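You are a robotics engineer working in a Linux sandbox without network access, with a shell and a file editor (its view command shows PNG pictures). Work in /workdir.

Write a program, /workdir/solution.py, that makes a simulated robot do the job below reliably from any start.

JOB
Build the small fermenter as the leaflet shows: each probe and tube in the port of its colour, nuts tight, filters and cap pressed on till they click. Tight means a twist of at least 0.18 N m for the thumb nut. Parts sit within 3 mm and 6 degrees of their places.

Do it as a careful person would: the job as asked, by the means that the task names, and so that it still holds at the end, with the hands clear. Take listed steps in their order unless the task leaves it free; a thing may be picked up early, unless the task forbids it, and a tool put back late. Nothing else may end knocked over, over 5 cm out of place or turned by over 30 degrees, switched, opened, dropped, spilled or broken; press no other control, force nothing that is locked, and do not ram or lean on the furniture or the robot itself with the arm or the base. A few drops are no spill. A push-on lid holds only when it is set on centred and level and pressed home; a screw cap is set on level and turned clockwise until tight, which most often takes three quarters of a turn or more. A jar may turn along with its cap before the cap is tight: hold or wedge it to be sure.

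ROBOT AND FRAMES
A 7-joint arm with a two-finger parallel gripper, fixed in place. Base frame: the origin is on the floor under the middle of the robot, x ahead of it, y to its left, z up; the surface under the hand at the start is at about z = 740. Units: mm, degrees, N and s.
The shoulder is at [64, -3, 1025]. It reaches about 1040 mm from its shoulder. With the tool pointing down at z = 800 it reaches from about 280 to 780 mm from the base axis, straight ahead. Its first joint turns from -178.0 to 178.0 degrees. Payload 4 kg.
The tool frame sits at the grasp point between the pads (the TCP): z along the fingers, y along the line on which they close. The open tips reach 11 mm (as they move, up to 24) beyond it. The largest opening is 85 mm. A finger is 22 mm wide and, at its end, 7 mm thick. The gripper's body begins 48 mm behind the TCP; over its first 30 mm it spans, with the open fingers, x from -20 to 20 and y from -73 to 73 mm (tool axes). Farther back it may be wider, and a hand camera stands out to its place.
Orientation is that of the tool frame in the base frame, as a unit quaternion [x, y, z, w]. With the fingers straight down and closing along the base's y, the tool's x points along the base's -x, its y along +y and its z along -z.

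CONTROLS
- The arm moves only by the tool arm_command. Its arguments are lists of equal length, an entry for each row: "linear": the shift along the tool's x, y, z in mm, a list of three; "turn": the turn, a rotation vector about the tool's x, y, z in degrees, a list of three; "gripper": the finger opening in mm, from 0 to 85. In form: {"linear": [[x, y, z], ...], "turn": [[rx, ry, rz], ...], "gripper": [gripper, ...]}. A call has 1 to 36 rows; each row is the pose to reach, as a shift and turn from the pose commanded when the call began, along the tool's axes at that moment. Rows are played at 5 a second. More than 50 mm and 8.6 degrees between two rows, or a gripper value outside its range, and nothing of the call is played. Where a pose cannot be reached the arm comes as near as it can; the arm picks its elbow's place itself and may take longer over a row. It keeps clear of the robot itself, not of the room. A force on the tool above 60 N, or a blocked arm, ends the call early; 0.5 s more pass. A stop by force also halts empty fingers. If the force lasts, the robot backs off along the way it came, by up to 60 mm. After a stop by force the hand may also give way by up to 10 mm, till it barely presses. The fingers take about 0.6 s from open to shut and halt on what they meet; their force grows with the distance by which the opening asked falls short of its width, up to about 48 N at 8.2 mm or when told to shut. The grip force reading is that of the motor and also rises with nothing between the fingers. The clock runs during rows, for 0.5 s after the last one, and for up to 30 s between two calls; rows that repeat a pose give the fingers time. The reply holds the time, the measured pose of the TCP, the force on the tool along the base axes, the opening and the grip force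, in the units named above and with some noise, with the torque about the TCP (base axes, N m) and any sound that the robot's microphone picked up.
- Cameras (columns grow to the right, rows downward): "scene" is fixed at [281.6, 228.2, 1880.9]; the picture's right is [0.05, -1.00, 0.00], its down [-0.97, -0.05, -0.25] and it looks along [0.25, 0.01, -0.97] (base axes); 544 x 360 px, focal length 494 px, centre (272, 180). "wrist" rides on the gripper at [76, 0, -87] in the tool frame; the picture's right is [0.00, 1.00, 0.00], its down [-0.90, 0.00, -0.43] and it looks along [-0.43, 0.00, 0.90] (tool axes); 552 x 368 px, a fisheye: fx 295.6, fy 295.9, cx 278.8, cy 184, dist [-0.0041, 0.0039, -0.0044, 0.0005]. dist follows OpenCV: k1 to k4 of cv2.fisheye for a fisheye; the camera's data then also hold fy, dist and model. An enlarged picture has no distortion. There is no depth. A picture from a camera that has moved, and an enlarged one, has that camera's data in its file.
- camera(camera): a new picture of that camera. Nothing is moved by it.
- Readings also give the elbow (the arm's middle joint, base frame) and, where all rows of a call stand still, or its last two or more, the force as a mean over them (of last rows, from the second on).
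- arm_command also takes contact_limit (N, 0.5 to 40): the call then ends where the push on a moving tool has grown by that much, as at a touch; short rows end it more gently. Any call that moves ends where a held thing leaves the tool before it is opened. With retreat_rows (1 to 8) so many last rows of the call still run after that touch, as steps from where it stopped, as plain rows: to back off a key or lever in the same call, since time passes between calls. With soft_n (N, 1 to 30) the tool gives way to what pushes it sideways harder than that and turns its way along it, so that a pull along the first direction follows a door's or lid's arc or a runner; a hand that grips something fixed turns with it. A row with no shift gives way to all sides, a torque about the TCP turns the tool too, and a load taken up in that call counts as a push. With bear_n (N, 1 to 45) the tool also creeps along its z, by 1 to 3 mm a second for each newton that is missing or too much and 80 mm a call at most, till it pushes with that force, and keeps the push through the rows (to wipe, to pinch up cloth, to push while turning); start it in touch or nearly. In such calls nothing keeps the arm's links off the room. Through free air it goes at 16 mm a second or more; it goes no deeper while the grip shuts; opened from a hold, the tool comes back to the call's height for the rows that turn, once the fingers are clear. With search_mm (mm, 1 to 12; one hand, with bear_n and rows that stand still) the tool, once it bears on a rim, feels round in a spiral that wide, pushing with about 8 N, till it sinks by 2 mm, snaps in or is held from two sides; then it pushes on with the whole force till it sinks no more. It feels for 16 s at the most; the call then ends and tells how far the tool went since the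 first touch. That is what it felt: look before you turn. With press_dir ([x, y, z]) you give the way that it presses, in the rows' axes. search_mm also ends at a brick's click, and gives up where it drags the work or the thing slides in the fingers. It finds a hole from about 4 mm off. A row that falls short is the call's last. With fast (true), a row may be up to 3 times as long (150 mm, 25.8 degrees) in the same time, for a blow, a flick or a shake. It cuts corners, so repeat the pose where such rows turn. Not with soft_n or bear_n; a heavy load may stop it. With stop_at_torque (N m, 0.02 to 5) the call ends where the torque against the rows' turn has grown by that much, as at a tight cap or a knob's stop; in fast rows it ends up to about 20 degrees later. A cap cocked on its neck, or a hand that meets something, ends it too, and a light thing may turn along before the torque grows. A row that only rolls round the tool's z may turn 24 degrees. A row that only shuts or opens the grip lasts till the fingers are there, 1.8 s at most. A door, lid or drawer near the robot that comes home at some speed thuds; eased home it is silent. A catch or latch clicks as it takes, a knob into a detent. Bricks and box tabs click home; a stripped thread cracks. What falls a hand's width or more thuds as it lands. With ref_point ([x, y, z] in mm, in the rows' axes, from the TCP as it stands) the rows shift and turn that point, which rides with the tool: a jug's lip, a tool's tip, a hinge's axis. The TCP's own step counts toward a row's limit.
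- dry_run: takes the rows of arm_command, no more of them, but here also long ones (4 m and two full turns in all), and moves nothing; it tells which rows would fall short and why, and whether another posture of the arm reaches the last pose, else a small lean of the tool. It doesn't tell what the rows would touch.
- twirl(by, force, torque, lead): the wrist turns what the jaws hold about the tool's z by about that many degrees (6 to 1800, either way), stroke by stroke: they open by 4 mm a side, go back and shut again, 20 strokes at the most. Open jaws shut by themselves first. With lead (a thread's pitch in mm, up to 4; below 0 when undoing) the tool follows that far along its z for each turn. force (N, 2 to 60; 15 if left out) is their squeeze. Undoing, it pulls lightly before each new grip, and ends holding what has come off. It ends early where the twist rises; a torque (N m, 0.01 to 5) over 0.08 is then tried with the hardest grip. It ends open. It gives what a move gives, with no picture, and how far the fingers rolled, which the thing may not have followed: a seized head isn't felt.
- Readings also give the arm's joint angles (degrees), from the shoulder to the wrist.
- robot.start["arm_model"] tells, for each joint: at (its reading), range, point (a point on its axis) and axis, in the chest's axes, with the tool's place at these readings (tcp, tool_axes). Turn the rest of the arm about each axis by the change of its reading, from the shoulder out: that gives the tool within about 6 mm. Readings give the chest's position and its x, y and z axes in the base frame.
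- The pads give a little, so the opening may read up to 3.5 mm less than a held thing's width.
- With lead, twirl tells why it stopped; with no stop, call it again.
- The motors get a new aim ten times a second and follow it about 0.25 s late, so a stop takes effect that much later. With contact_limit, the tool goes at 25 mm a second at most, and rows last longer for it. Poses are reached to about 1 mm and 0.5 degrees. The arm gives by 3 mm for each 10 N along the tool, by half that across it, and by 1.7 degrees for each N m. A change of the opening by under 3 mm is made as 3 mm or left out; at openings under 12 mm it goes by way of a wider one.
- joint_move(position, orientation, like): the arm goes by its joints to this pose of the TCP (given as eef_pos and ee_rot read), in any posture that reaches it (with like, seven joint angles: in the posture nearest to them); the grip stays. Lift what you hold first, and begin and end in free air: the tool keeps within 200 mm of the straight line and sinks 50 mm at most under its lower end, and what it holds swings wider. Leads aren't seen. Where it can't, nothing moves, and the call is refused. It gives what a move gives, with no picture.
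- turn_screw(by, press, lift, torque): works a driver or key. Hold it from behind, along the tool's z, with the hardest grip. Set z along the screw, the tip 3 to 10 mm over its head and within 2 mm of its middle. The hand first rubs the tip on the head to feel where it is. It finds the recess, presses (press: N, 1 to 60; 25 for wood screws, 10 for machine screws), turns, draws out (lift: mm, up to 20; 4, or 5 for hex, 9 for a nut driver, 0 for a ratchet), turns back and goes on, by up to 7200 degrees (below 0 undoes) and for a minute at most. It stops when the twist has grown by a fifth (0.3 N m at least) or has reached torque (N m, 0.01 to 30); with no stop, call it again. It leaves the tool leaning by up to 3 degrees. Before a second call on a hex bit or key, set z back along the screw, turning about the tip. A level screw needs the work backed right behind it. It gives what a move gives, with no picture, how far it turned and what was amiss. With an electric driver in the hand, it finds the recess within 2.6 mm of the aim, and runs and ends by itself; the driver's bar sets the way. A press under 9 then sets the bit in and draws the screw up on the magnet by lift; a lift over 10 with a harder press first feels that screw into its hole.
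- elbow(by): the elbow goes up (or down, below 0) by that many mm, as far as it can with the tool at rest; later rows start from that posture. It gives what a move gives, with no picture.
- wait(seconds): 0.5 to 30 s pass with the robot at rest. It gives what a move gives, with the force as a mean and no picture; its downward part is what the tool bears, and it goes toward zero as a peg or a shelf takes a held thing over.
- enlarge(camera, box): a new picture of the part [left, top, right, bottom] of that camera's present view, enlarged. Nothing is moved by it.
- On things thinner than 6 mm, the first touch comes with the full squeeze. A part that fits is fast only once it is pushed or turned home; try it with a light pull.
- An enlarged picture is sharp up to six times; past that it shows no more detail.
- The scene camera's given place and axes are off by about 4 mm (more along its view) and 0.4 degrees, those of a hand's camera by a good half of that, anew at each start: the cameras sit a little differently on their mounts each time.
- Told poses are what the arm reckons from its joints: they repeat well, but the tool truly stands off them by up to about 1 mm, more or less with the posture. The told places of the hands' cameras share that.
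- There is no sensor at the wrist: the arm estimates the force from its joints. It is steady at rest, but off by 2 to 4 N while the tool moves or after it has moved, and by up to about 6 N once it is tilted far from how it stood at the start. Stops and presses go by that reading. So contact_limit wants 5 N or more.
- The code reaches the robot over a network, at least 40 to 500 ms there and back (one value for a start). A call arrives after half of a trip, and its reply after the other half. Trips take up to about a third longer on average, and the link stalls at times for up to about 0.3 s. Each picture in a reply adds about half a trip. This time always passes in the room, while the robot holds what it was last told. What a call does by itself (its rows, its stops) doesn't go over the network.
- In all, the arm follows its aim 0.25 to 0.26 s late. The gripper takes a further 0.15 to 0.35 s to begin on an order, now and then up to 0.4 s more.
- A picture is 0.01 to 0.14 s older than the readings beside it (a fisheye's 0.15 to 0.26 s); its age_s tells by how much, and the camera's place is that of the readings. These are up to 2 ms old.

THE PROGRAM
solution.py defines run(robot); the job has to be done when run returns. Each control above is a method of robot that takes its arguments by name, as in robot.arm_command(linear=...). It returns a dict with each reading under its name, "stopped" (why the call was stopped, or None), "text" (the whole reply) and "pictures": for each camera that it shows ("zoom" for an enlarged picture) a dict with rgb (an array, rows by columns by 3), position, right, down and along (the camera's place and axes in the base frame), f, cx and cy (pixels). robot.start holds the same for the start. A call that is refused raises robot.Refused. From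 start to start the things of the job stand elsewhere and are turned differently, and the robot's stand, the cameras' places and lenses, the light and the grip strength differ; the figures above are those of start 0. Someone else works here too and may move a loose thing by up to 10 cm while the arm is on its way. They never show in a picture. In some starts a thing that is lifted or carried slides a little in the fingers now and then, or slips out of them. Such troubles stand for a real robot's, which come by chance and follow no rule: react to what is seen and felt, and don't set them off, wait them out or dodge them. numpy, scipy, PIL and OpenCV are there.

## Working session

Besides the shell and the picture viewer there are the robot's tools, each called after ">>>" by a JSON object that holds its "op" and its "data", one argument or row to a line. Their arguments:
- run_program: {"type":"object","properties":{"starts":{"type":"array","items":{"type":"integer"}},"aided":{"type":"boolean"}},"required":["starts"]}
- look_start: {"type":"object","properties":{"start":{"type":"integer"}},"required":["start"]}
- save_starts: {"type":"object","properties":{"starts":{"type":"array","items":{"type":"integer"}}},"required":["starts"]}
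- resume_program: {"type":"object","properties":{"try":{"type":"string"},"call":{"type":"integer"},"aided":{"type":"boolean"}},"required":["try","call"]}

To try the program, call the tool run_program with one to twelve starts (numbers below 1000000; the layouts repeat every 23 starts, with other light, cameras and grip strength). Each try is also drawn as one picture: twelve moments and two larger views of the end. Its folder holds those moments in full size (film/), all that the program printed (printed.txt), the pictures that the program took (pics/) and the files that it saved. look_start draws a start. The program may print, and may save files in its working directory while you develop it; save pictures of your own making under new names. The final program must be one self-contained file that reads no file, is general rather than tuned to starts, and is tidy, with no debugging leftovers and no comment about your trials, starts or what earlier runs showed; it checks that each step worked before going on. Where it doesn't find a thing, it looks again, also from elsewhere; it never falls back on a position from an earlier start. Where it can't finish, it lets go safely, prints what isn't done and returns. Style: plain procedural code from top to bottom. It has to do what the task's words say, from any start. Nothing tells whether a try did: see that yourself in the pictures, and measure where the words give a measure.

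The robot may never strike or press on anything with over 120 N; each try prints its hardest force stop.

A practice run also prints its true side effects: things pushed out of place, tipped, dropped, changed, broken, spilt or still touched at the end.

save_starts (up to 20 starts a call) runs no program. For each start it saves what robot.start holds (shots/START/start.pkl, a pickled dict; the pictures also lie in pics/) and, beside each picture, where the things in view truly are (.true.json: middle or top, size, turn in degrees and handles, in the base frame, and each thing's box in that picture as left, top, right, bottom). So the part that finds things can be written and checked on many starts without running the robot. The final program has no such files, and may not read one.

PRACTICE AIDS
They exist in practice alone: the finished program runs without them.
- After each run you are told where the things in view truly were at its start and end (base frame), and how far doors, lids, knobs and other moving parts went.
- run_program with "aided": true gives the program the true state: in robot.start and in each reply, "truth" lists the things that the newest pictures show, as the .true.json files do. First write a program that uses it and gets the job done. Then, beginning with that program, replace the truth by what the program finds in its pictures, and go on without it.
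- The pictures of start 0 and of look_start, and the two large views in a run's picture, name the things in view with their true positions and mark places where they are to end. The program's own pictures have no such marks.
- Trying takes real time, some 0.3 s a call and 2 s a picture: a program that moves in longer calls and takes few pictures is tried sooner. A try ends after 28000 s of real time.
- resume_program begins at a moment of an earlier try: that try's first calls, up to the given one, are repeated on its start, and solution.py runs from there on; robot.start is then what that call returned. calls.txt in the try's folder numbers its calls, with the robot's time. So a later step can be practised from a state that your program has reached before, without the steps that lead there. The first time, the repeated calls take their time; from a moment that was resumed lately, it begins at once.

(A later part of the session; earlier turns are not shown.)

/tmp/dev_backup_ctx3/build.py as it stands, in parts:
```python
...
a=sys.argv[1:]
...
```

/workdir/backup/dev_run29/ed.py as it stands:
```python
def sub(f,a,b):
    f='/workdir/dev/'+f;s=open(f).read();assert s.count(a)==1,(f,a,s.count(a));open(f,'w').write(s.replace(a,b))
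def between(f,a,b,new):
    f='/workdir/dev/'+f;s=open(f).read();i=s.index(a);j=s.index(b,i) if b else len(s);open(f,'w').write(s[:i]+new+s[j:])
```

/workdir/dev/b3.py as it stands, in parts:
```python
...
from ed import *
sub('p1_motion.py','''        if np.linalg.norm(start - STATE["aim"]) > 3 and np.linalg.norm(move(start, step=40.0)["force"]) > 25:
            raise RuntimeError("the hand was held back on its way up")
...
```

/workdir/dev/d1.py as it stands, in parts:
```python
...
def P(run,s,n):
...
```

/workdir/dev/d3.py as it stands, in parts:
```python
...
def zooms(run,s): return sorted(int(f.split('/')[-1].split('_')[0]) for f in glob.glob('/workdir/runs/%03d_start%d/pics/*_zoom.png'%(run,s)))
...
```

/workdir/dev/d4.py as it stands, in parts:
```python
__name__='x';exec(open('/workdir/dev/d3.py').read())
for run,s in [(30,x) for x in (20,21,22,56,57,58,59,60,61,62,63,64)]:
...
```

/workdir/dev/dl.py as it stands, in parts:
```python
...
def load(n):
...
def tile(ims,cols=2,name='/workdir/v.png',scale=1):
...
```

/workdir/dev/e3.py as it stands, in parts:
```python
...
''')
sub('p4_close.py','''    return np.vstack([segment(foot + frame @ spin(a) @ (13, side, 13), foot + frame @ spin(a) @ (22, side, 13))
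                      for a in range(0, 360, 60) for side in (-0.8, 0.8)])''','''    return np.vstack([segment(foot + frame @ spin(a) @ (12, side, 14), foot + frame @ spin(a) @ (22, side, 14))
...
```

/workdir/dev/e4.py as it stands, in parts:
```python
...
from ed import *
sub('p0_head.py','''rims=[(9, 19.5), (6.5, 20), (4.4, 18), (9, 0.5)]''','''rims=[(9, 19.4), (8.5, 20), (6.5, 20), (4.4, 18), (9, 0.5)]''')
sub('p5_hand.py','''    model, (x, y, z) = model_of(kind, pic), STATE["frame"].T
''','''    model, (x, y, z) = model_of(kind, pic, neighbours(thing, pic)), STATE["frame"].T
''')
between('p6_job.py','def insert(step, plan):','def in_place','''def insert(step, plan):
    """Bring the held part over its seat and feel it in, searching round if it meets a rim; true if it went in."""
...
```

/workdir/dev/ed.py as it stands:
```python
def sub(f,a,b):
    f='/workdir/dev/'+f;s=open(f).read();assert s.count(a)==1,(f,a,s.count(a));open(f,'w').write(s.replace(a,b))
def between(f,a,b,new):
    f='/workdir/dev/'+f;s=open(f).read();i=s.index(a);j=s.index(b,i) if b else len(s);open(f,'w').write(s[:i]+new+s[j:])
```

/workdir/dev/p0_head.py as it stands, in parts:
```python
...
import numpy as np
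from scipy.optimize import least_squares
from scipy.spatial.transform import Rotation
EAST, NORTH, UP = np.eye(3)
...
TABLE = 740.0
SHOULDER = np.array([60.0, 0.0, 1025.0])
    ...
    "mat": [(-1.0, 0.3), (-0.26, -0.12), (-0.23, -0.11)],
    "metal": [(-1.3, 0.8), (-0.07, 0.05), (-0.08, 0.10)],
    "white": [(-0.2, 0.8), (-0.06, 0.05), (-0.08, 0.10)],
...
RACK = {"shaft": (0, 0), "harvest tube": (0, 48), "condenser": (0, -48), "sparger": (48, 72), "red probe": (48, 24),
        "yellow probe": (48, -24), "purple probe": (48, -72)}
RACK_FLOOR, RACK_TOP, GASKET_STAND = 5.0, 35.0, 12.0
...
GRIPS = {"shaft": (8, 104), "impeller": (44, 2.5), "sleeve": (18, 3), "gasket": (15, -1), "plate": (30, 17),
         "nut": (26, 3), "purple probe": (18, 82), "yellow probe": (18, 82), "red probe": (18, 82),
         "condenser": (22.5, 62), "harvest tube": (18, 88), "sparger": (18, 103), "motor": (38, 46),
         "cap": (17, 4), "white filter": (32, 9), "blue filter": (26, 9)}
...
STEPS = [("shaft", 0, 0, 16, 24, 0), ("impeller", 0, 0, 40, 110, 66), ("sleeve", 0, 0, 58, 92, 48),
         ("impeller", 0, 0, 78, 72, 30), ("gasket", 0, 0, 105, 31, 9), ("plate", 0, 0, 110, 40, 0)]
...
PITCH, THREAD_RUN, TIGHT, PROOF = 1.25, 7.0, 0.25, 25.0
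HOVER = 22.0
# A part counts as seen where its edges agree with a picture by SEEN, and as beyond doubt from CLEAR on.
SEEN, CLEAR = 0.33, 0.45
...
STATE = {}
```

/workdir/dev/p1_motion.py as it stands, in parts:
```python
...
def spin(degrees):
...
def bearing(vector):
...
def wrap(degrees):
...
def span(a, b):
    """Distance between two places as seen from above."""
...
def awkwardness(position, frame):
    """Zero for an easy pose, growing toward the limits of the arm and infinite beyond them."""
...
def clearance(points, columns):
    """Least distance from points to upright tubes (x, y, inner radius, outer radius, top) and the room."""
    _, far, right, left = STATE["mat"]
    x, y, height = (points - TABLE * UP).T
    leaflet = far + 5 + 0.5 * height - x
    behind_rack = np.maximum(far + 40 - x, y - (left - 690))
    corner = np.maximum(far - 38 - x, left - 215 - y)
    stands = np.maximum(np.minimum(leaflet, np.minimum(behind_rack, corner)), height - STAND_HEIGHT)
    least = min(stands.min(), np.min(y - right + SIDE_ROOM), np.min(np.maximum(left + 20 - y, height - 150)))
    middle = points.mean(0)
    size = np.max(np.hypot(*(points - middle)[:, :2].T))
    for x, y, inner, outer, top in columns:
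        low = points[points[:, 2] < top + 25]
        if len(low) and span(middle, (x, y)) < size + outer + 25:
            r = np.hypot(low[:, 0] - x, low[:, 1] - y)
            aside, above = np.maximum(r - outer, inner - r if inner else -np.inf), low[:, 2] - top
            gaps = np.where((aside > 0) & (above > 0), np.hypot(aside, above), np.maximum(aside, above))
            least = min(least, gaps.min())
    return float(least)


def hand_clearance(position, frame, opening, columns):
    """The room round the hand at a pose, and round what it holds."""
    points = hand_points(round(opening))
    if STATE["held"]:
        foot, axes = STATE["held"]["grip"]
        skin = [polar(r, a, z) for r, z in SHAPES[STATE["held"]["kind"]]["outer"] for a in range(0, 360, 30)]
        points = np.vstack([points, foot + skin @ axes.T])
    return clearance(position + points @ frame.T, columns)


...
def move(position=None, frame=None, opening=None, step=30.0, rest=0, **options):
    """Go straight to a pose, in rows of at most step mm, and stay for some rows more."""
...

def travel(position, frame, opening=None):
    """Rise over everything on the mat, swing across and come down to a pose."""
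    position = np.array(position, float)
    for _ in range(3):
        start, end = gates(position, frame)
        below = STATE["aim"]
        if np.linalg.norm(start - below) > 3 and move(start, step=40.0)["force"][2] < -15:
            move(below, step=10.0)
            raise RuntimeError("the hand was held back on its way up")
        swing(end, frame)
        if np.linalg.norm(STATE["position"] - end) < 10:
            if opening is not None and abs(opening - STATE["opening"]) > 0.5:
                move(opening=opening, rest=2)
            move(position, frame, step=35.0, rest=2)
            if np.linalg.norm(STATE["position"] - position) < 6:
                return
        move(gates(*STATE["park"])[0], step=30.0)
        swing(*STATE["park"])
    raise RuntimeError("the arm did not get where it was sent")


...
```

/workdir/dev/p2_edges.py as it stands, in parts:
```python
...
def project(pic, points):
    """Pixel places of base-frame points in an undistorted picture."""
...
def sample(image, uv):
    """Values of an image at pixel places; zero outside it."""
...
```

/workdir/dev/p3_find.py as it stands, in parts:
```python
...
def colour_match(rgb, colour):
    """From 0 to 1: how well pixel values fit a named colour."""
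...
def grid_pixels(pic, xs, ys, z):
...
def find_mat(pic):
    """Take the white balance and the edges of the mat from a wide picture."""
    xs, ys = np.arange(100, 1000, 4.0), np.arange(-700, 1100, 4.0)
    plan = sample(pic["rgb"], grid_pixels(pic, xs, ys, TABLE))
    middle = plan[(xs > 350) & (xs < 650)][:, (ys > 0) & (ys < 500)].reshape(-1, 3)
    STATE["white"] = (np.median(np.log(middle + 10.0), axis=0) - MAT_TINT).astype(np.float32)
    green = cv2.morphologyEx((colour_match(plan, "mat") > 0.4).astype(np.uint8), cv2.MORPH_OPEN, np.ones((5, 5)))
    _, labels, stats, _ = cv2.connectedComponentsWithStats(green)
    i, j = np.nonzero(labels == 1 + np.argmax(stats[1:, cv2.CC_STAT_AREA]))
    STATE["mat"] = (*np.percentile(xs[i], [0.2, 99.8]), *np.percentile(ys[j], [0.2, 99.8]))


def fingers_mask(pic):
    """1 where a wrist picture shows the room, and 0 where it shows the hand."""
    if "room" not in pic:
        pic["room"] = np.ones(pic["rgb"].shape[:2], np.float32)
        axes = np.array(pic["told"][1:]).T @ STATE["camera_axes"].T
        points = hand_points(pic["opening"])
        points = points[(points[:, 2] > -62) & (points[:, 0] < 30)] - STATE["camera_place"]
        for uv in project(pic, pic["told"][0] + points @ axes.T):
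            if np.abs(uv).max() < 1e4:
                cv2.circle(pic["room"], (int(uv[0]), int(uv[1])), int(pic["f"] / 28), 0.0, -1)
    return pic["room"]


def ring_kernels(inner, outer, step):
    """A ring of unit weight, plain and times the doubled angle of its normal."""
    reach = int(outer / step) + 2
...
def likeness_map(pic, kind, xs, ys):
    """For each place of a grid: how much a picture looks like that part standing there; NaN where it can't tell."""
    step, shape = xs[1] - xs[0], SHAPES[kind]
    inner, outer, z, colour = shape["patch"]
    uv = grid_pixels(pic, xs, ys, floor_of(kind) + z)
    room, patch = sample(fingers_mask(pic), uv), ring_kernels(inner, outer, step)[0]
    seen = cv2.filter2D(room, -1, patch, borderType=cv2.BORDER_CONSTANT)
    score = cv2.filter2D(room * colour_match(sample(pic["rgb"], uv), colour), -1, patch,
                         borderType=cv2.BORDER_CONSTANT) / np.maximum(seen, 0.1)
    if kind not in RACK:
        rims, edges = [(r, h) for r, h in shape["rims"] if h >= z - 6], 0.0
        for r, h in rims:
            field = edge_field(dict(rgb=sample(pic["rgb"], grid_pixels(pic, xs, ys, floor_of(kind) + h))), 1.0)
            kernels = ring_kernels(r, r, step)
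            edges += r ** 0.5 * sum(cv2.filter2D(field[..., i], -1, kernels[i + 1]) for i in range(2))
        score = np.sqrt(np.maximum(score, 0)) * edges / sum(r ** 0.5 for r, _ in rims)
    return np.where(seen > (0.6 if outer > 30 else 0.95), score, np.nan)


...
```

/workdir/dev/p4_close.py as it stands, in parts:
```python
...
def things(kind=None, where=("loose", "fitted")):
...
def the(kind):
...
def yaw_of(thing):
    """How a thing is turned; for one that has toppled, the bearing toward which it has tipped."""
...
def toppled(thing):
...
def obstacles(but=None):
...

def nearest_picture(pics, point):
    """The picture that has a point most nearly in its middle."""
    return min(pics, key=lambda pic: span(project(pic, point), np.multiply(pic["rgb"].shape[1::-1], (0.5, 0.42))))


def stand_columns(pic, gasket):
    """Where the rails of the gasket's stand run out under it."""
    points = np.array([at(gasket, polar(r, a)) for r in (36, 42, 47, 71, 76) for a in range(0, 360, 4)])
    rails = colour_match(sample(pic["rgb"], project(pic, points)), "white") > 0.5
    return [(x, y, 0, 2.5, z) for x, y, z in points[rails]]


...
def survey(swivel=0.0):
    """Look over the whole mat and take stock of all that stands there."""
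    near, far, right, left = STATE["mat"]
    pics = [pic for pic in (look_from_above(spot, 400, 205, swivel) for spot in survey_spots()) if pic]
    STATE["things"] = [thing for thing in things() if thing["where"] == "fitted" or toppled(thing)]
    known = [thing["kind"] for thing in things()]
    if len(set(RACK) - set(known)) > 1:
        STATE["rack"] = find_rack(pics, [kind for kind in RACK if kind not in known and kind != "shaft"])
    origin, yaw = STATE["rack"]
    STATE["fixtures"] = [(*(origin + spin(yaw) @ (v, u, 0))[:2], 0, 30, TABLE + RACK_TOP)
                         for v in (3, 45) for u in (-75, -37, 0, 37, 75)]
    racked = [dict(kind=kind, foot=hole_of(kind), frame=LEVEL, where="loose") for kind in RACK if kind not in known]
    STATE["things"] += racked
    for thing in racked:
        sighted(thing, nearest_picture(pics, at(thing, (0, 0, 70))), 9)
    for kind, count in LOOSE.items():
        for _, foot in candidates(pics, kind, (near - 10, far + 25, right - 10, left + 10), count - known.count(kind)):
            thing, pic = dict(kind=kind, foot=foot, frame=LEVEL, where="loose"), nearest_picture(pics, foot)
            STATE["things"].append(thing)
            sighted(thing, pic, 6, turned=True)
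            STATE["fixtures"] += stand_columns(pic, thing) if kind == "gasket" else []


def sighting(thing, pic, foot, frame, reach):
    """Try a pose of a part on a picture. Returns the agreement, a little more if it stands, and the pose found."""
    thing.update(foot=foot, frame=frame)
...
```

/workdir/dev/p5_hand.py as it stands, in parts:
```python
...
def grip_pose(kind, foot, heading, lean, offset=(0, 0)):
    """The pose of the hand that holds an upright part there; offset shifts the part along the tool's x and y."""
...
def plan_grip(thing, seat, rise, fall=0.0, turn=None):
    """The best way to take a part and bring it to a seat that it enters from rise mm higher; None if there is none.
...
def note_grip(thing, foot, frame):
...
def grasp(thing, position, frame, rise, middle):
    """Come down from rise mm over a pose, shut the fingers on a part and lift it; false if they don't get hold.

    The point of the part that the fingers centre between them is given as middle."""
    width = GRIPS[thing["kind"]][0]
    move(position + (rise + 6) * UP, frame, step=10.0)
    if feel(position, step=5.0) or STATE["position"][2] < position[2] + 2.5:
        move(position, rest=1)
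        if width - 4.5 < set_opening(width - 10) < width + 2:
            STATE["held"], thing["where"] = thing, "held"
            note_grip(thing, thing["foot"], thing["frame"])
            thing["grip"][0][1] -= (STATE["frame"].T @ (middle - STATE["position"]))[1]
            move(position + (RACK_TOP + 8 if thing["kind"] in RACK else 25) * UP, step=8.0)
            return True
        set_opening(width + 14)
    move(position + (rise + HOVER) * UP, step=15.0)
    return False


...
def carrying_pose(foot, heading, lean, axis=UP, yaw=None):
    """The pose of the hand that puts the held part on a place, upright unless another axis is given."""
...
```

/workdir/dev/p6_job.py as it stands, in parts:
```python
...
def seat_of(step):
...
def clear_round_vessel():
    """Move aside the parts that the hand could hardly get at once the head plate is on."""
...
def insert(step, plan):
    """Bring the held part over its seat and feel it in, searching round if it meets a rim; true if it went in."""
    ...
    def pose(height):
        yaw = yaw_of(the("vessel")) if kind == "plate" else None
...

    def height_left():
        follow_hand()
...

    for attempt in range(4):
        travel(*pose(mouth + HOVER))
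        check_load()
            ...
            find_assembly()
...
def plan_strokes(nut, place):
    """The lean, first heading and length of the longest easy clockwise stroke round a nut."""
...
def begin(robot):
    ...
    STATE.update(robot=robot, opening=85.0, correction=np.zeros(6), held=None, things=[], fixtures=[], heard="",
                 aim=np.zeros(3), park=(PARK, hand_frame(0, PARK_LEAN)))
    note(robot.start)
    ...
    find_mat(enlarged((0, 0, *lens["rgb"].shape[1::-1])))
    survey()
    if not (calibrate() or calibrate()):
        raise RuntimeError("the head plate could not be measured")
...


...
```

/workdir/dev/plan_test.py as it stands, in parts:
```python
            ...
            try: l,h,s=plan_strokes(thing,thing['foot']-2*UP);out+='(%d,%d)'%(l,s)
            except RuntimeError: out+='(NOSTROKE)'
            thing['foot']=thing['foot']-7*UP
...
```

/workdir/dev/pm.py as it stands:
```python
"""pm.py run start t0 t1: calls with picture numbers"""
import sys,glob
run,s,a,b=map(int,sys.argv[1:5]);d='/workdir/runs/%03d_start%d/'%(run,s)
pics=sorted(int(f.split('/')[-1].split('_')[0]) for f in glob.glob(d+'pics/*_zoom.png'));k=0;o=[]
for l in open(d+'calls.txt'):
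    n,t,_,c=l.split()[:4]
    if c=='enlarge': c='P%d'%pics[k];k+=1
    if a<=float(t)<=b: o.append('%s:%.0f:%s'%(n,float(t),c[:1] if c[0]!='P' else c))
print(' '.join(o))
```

```bash
cd /workdir && python - <<'E'
import sys;sys.path.insert(0,'dev')
from ed import *
sub('p0_head.py','''    "metal": [(-1.3''','''    "table": [(-1.0, 0.1), (-0.06, 0.0), (0.0, 0.08)],
    "metal": [(-1.3''')
sub('p1_motion.py','''    leaflet = far + 5 + 0.5 * height - x
''','''    leaflet = far + np.interp(y, *STATE["strip"]) + 0.5 * height - x
''')
sub('p3_find.py','''    STATE["mat"] = (*np.percentile(xs[i], [0.2, 99.8]), *np.percentile(ys[j], [0.2, 99.8]))
''','''    STATE["mat"] = (*np.percentile(xs[i], [0.2, 99.8]), *np.percentile(ys[j], [0.2, 99.8]))


def nearest_picture(pics, point):
    """The picture that has a point most nearly in its middle."""
    return min(pics, key=lambda pic: span(project(pic, point), np.multiply(pic["rgb"].shape[1::-1], (0.5, 0.42))))


def find_strip(pics):
    """How wide the strip of bare table between the mat and the leaflet is, at places along the mat's far edge."""
    _, far, right, left = STATE["mat"]
    xs, ys, widths = far + np.arange(8.0, 48.0, 2.0), np.arange(right, left, 6.0), []
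    for y in ys:
        pic = nearest_picture(pics, (far, y, TABLE))
        colours = sample(pic["rgb"], grid_pixels(pic, xs, y + np.arange(-3.0, 4.0), TABLE)).mean(1)
        widths.append(2 + 2 * np.cumprod(colour_match(colours, "table") > 0.6).sum())
    return ys, np.maximum(minimum_filter1d(widths, 3), 5.0)
''')
between('p4_close.py','def nearest_picture','def stand_columns','')
sub('p4_close.py','''    STATE["things"] = [thing for thing in things() if thing["where"] == "fitted" or toppled(thing)]
''','''    STATE["strip"] = find_strip(pics)
    STATE["things"] = [thing for thing in things() if thing["where"] == "fitted" or toppled(thing)]
''')
sub('p0_head.py','from scipy.optimize','from scipy.ndimage import minimum_filter1d\nfrom scipy.optimize')
sub('p6_job.py','''aim=np.zeros(3), park=''','''strip=([0.0], [5.0]), aim=np.zeros(3), park=''')
E
cat > dev/d5.py <<'E'
__name__='x';exec(open('/workdir/dev/d3.py').read())
ims=[]
for run,s in [(30,x) for x in (20,21,22,56,57,58,59,60,61,62,63,64)]+[(29,x) for x in (18,19,23,24,25,26,27,28,29,30,31,32)]:
    z=zooms(run,s);find_mat(P(run,s,z[0]));near,far,right,left=STATE['mat']
    xs,ys=far+np.arange(70,-15,-1.),left+np.arange(-180,-960,-1.)
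    pics=[P(run,s,n) for n in z[1:9]];im=np.zeros((len(xs),len(ys),3),np.uint8)
    st=find_strip(pics)
    which=np.array([[p is nearest_picture(pics,(far,y,TABLE)) for p in pics].index(True) for y in ys])
    for k,p in enumerate(pics): im[:,which==k]=sample(p['rgb'],grid_pixels(p,xs,ys,TABLE))[:,which==k]
    for j,y in enumerate(ys): im[int(70-np.interp(y,*st)),j]=(255,0,0)
    cv2.putText(im,str(s),(4,80),0,.6,(255,0,0),2);ims.append(im)
tile(ims,2)
E
python dev/d5.py
```

```text
(no output)
```

View /workdir/v.png

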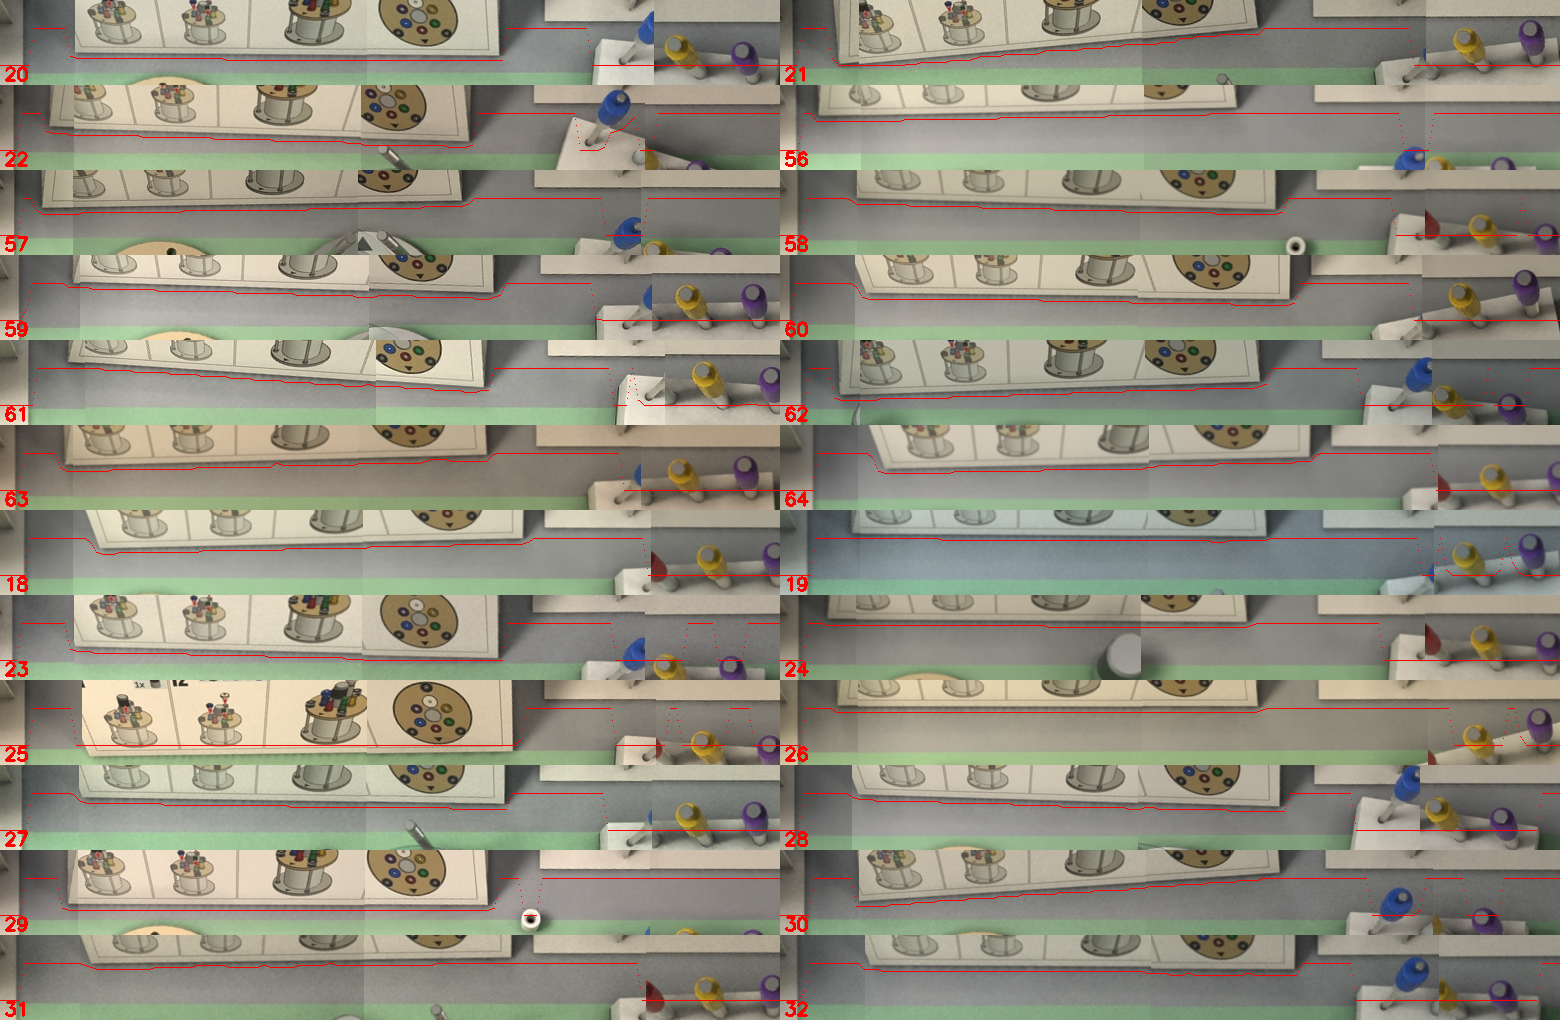

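```bash
cd /workdir && python - <<'E'
import sys;sys.path.insert(0,'dev')
from ed import *
sub('p3_find.py','np.maximum(minimum_filter1d(widths, 3), 5.0)','np.maximum(grey_closing(grey_erosion(widths, 3), 9), 5.0)')
sub('p0_head.py','import minimum_filter1d','import grey_closing, grey_erosion')
sub('p4_close.py','''    STATE["strip"] = find_strip(pics)
''','')
sub('p4_close.py','''    """Look over the whole mat and take stock of all that stands there."""''','''    """Look over the whole mat and take stock of all that stands there; returns the pictures."""''')
sub('p4_close.py','''if kind == "gasket" else []


def sighting''','''if kind == "gasket" else []
    return pics


def sighting''')
sub('p6_job.py','''    survey()
    if not (cal''','''    STATE["strip"] = find_strip(survey())
    if not (cal''')
sub('p0_head.py','''HOVER = 22.0
''','''# How high a part waits over its place, and how high it is carried over the mat.
HOVER, CARRY = 22.0, 48.0
''')
sub('p5_hand.py','''move(position + (RACK_TOP + 8 if thing["kind"] in RACK else 25) * UP, step=8.0)''','''move(position + CARRY * UP, step=10.0)''')
sub('p1_motion.py','''def travel(position, frame, opening=None):''','''def carry_low(position, frame):
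    """Carry the held part level toward a pose, close over the mat, until it comes near something tall."""
    start, axes = STATE["aim"], STATE["aim_frame"]
    columns = [(x, y, 0, outer + 50 * (top > TABLE + CARRY - 14), top) for x, y, _, outer, top in obstacles()]
    first, last = (wrap(bearing(f[:, 0]) - bearing(p - SHOULDER)) for p, f in ((start, axes), (position, frame)))
    room = min(10.0, hand_clearance(start, axes, STATE["opening"], columns) - 0.5)
    shifts, turns = [], []
    for share in np.linspace(0, 1, int(max(span(start, position) / 28, abs(last - first) / 5)) + 2)[1:37]:
        shift = share * (position - start) * [1, 1, 0]
        turn = bearing(start + shift - SHOULDER) - bearing(start - SHOULDER) + share * (last - first)
        pose = start + shift, spin(turn) @ axes
        if awkwardness(*pose) > 7 or hand_clearance(*pose, STATE["opening"], columns) < room:
            break
        shifts, turns = shifts + [shift], turns + [turn * UP]
    if shifts:
        play(np.array(shifts), np.array(turns))


def travel(position, frame, opening=None):''')
sub('p6_job.py','''    for attempt in range(4):
        travel(*pose(mouth + HOVER))''','''    if kind not in RACK:
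        carry_low(*pose(mouth + HOVER))
    for attempt in range(4):
        travel(*pose(mouth + HOVER))''')
E
cat > dev/d6.py <<'E'
"""offline whole-job plan for a run's survey pictures, with low carry"""
__name__='x';exec(open('/workdir/dev/d3.py').read())
import os
def setup(run,s):
    global look_from_above
    f='/workdir/data/r%d_%d.pkl'%(run,s)
    z=zooms(run,s);pics=[P(run,s,n) for n in z[1:9]]
    if not os.path.exists(f):
        STATE.update(things=[],fixtures=[],held=None);find_mat(P(run,s,z[0]));it=iter(pics);look_from_above=lambda *a:next(it,None)
        survey();pickle.dump(STATE,open(f,'wb'))
    STATE.update(pickle.load(open(f,'rb')));STATE['strip']=find_strip(pics);the('vessel')['where']='fitted'
def play(sh,tu):
    global out
    d=np.diff(np.vstack([[0,0,0],sh]),axis=0);t=np.diff(np.r_[0,tu[:,2]])
    assert np.linalg.norm(d,axis=1).max()<49
    out+='<%.0f,%.0f%s>'%(np.linalg.norm(sh[-1]),span(STATE['held']['foot']+sh[-1],the('vessel')['foot']),' TURN%.1f'%abs(t).max() if abs(t).max()>8.5 else '')
def job(run,s):
    global out,put_aside
    setup(run,s);v=the('vessel');out='%d: '%s;t0=time.time()
    for step in STEPS:
        kind=step[0];STATE['held']=None
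        if kind=='plate':
            def put_aside(t,place,turn=None):
                global out
                p=plan_grip(t,place,HOVER);out+=' [aside %s %s]'%(t['kind'],p and (round(p['cost']),p['lean']));t['foot']=place;return True
            clear_round_vessel()
        for thing in sorted(things(kind,('loose',)),key=lambda t:span(t['foot'],SHOULDER)):
            turn=yaw_of(v)-yaw_of(thing) if kind=='plate' else None
            plan=plan_grip(thing,seat_of(step),step[4]+HOVER,step[5],turn)
            if plan:break
        if not plan or plan['cost']>8 or kind not in RACK: out+=' %s:'%kind[:3]+('%.0f'%plan['cost'] if plan else 'NONE')
        if plan and kind not in RACK:
            p,F=grip_pose(kind,thing['foot'],plan['take'],plan['lean'],plan['offset'])
            STATE.update(position=p,frame=F,held=thing,opening=GRIPS[kind][0]-10,aim=p+CARRY*UP,aim_frame=F);thing['where']='held';note_grip(thing,thing['foot'],thing['frame'])
            carry_low(*carrying_pose(seat_of(step)+(step[4]+HOVER)*UP,plan['give'],plan['lean'],yaw=yaw_of(v) if kind=='plate' else None));STATE['held']=None
        thing.update(where='fitted',foot=seat_of(step),frame=v['frame'])
        if kind=='nut':
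            try: l,h,st=plan_strokes(thing,thing['foot']-2*UP)
            except RuntimeError: out+='(NOSTROKE)'
            thing['foot']=thing['foot']-7*UP
    print(out,flush=True)
for a in sys.argv[1:]: job(*map(int,a.split(':')))
E
(python dev/d6.py 30:58 30:56 30:57 30:20 30:21 30:22 > /tmp/a1 2>&1 &  python dev/d6.py 29:29 29:25 30:59 30:60 30:61 30:62 > /tmp/a2 2>&1; wait; cat /tmp/a1 /tmp/a2)
```

```text
58:  imp:6 sle:6<9,135> imp:1<166,222> gas:2 pla:1<103,217> nut:0 nut:0<26,217> nut:2<245,222> mot:0<294,187> cap:1<21,212> whi:0<106,220> blu:1
56:  imp:6<25,178> sle:4<110,164> imp:1<27,381> gas:2 pla:1<17,218> nut:2<84,203> nut:0<53,392> nut:1<189,211> mot:0<109,190> cap:1<81,232> whi:4<265,248> blu:1
57:  imp:6<210,184> sle:3<26,183> imp:1 gas:2<65,220> pla:22 nut:3<20,198> nut:1 nut:1<132,218> mot:3<248,194> cap:4 whi:0<56,198> blu:4<71,200>
20:  imp:6<129,181> sle:3 imp:1 gas:2 pla:3<97,214> nut:0 nut:0<79,211> nut:0<105,203> spa:14 mot:5<273,194> cap:6 whi:9<189,385> blu:1<189,210>
21:  imp:6 sle:3 imp:1 gas:2 pla:2 nut:1<79,175> nut:1<81,375> nut:7<216,224> spa:8 mot:0<105,211> cap:1<170,199> whi:0<27,204> blu:1<53,194>
22:  imp:7<47,258> sle:3<53,186> imp:2<52,232> gas:2 pla:0<28,224> nut:0 nut:0<136,215> nut:0<225,170> spa:12 mot:1<239,212> cap:0 whi:2<221,215> blu:1<94,191>
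29:  imp:6<131,184> sle:6<77,166> imp:1 gas:2<83,192> [aside nut (8, 3)] pla:2 nut:1<80,167> nut:0 nut:1<55,239> mot:7<168,223> cap:1 whi:0<194,198> blu:1<54,204>
25:  imp:6<104,182> sle:3<130,208> imp:1 gas:2<15,201> pla:4<107,213> nut:0<26,171> nut:1<83,217> nut:0 spa:10 mot:0<219,191> cap:1 whi:2 blu:1<61,220>
59:  imp:7<131,209> sle:3 imp:1<55,166> gas:1<71,239> pla:0 nut:0 nut:0<49,215> nut:1<54,349> spa:9 mot:4<301,192> cap:3 whi:0<183,202> blu:1<106,230>
60:  imp:7<138,193> sle:3 imp:1<54,190> gas:2 pla:2<83,222> nut:2 nut:0<247,212> nut:0<213,202> pur:9 mot:18<319,203> cap:1 whi:0<28,228> blu:1<118,214>
61:  imp:7 sle:4 imp:1 gas:1<22,205> pla:0 nut:0<54,387> nut:0 nut:1<167,340> red:11 spa:10 mot:0<80,212> cap:1<19,201> whi:1 blu:1<348,197>
62:  imp:6 sle:3 imp:1 gas:2 pla:2<11,216> nut:1 nut:0<134,220> nut:1<135,218> spa:10 mot:10<185,217> cap:3 whi:0<137,212> blu:1<72,192>
```

```bash
cd /workdir && python - <<'E'
import sys;sys.path.insert(0,'dev')
from ed import *
between('p1_motion.py','def carry_low','def travel(','''def carry_low(position, frame):
    """Carry the held part level toward a pose, close over the mat, till it nears the vessel or the way gets tight."""
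    start, axes, columns = STATE["aim"], STATE["aim_frame"], obstacles()
    first, last = (wrap(bearing(f[:, 0]) - bearing(p - SHOULDER)) for p, f in ((start, axes), (position, frame)))
    shifts, turns = [], []
    for share in np.linspace(0, 1, int(max(span(start, position) / 28, abs(last - first) / 4)) + 2)[1:37]:
        shift = share * (position - start) * [1, 1, 0]
        turn = bearing(start + shift - SHOULDER) - bearing(start - SHOULDER) + share * (last - first)
        place, turned = start + shift, spin(turn) @ axes
        near = span(place + turned @ STATE["held"]["grip"][0], the("vessel")["foot"]) < 185
        if near or awkwardness(place, turned) > 7 or hand_clearance(place, turned, STATE["opening"], columns) < 12:
            break
        shifts, turns = shifts + [shift], turns + [turn * UP]
    if shifts:
        play(np.array(shifts), np.array(turns))


''')
sub('p1_motion.py','for a in range(0, 360, 30)]\n        points','for a in range(0, 360, 15)]\n        points')
E
sed -i 's/abs(last - first) \/ 4)) + 2/abs(last - first) \/ 4)) + 2/' dev/p1_motion.py
(python dev/d6.py 30:58 30:56 30:57 30:20 30:21 30:22 30:63 30:64 29:18 29:19 29:23 29:24 > /tmp/a1 2>&1 &  python dev/d6.py 29:29 29:25 30:59 30:60 30:61 30:62 29:26 29:27 29:28 29:30 29:31 29:32 > /tmp/a2 2>&1; wait; cat /tmp/a1 /tmp/a2)
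```

```text
Still running in the background as job /tmp/bash_jobs.1000/f57df5ac37f8 (pid 11134).
```

```bash
cat /tmp/bash_jobs.1000/f57df5ac37f8/stdout /tmp/bash_jobs.1000/f57df5ac37f8/stderr
```

```text
58:  imp:6<25,202> sle:6 imp:1<194,194> gas:2 pla:1<128,192> nut:0 nut:0<52,192> nut:2<273,195> mot:0<294,187> cap:1<35,198> whi:0<132,193> blu:1
56:  imp:6 sle:4<82,192> imp:1<217,190> gas:2<39,215> pla:1<49,187> nut:2<96,191> nut:0<263,186> nut:1<189,211> mot:0<109,190> cap:1<108,205> whi:4<318,195> blu:1
57:  imp:6<184,210> sle:3 imp:1 gas:2<104,187> pla:22<19,186> nut:3<31,187> nut:1 nut:1<158,192> mot:3<248,194> cap:4 whi:0<56,198> blu:4<77,194>
20:  imp:6<103,207> sle:3 imp:1 gas:2<6,191> pla:3<124,186> nut:0<26,193> nut:0<105,186> nut:0<105,203> spa:14 mot:5<273,194> cap:6 whi:9<189,385> blu:1<189,210>
21:  imp:6<159,185> sle:3 imp:1 gas:2 pla:2<123,190> nut:1<53,200> nut:1<270,191> nut:7<243,198> spa:8 mot:0<105,211> cap:1<177,192> whi:0<27,204> blu:1<53,194>
22:  imp:7<108,197> sle:3<53,186> imp:2<81,202> gas:2<32,206> pla:0<56,196> nut:0 nut:0<163,188> nut:0<203,192> spa:12 mot:1<265,186> cap:0<27,185> whi:2<248,188> blu:1<92,193>
63:  imp:7<52,207> sle:3<53,211> imp:1<104,207> gas:2<40,182> pla:0<22,196> nut:0<26,209> nut:0 nut:0<240,200> mot:1<320,186> cap:1 whi:2<192,197> blu:6<338,199>
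64:  imp:6 sle:3 imp:1 gas:2<30,211> pla:2<105,192> nut:0<55,199> nut:0<164,190> nut:0<162,211> mot:7<247,193> cap:1 whi:0<190,198> blu:1<239,206>
18:  imp:6 sle:3 imp:1 gas:2<36,205> pla:2<105,193> nut:0<55,199> nut:0<164,189> nut:0<163,212> spa:9 mot:7<249,195> cap:1 whi:0<191,198> blu:1<241,208>
19:  imp:6<106,185> sle:3 imp:1 gas:1<10,194> pla:0<81,190> nut:0<139,194> nut:0<217,197> nut:0 mot:2<301,193> cap:1<66,201> whi:0<298,194> blu:2<193,189>
23:  imp:6<137,192> sle:4 imp:1<104,208> gas:2<21,184> pla:1<61,192> nut:0 nut:0<54,205> nut:1<274,205> mot:13<336,210> cap:3<79,215> whi:3<278,191> blu:1<163,200>
24:  imp:6 sle:3 imp:1 gas:2<136,163> pla:2<62,186> nut:1<72,197> nut:0<81,210> nut:1<159,210> spa:11 mot:1 cap:2<55,220> whi:0 blu:1<144,204>
29:  imp:6<105,210> sle:6 imp:1 gas:2<86,188> [aside nut (8, 3)] pla:2<27,187> nut:1<49,197> nut:0<17,192> nut:1<111,185> mot:7<196,195> cap:1 whi:0<194,198> blu:1<54,204>
25:  imp:6<78,208> sle:3<130,208> imp:1<28,195> gas:2<35,181> pla:4<123,196> nut:0 nut:1<111,190> nut:0 spa:10 mot:0<219,191> cap:1<20,187> whi:2 blu:1<85,195>
59:  imp:7<131,209> sle:3 imp:1<28,194> gas:1<95,216> pla:0<22,186> nut:0 nut:0<80,185> nut:1 spa:9 mot:4<301,192> cap:3 whi:0<188,197> blu:1<133,204>
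60:  imp:7<138,193> sle:3 imp:1<54,190> gas:2<32,199> pla:2<111,194> nut:2 nut:0<274,186> nut:0<213,202> pur:9 mot:18<319,203> cap:1 whi:0<55,200> blu:1<131,201>
61:  imp:7<26,210> sle:4 imp:1 gas:1<19,208> pla:0<132,185> nut:0<244,203> nut:0 nut:1<306,202> red:11 spa:10 mot:0<106,186> cap:1<32,188> whi:1<27,212> blu:1<348,197>
62:  imp:6<27,212> sle:3 imp:1 gas:2 pla:2<35,192> nut:1 nut:0<161,194> nut:1<162,192> spa:10 mot:10<211,190> cap:3 whi:0<165,185> blu:1<69,195>
26:  imp:6 sle:3<161,188> imp:1<158,211> gas:2<63,211> pla:2<60,186> nut:1<26,203> nut:0<108,193> nut:0<252,210> mot:0<248,193> cap:1<81,204> whi:0<165,189> blu:5<236,201>
27:  imp:6<139,195> sle:3 imp:1<135,190> gas:2<67,174> pla:0<54,189> nut:0<273,192> nut:2 nut:2<219,196> spa:8 mot:0<240,186> cap:1<161,198> whi:0<240,192> blu:4<45,441>
28:  imp:6<77,204> sle:3<53,187> imp:1<27,188> gas:1<97,215> pla:1 nut:0 nut:2<190,191> nut:11<259,210> spa:14 mot:0<107,188> cap:1 whi:0<240,191> blu:1<108,191>
30:  imp:6<112,195> sle:3<55,191> imp:1<27,187> gas:2<52,176> pla:1<54,190> nut:0 nut:0<81,187> nut:6<195,203> mot:8<323,197> cap:1<15,193> whi:14<275,210> blu:1<143,194>
31:  imp:6<26,208> sle:3<84,195> imp:1 gas:2<11,205> pla:0<78,234> nut:1<138,205> nut:1<26,193> nut:0<14,196> mot:0 cap:1 whi:0<250,191> blu:3
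32:  imp:7<84,196> sle:3 imp:1 gas:1<55,200> pla:0<45,204> nut:1<20,192> nut:0<196,211> nut:4 mot:2<380,190> cap:1<25,193> whi:1<109,187> blu:1<93,200>
```

```bash
cd /workdir && python - <<'E'
import sys;sys.path.insert(0,'dev')
from ed import *
sub('p1_motion.py','int(max(span(start, position) / 28, abs(last - first) / 4)) + 2','int(span(start, position) / 28 + abs(last - first) / 8) + 2')
E
python dev/d6.py 30:58; awk 'length>120 {print FILENAME":"FNR": "length}' dev/p[0-9]_*.py; python dev/build.py final; cp solution.py backup/solution_run31.py
```

```text
58:  imp:6<38,190> sle:6 imp:1<183,206> gas:2 pla:1<132,187> nut:0 nut:0<52,192> nut:2<281,187> mot:0<294,187> cap:1<45,187> whi:0<137,188> blu:1
```

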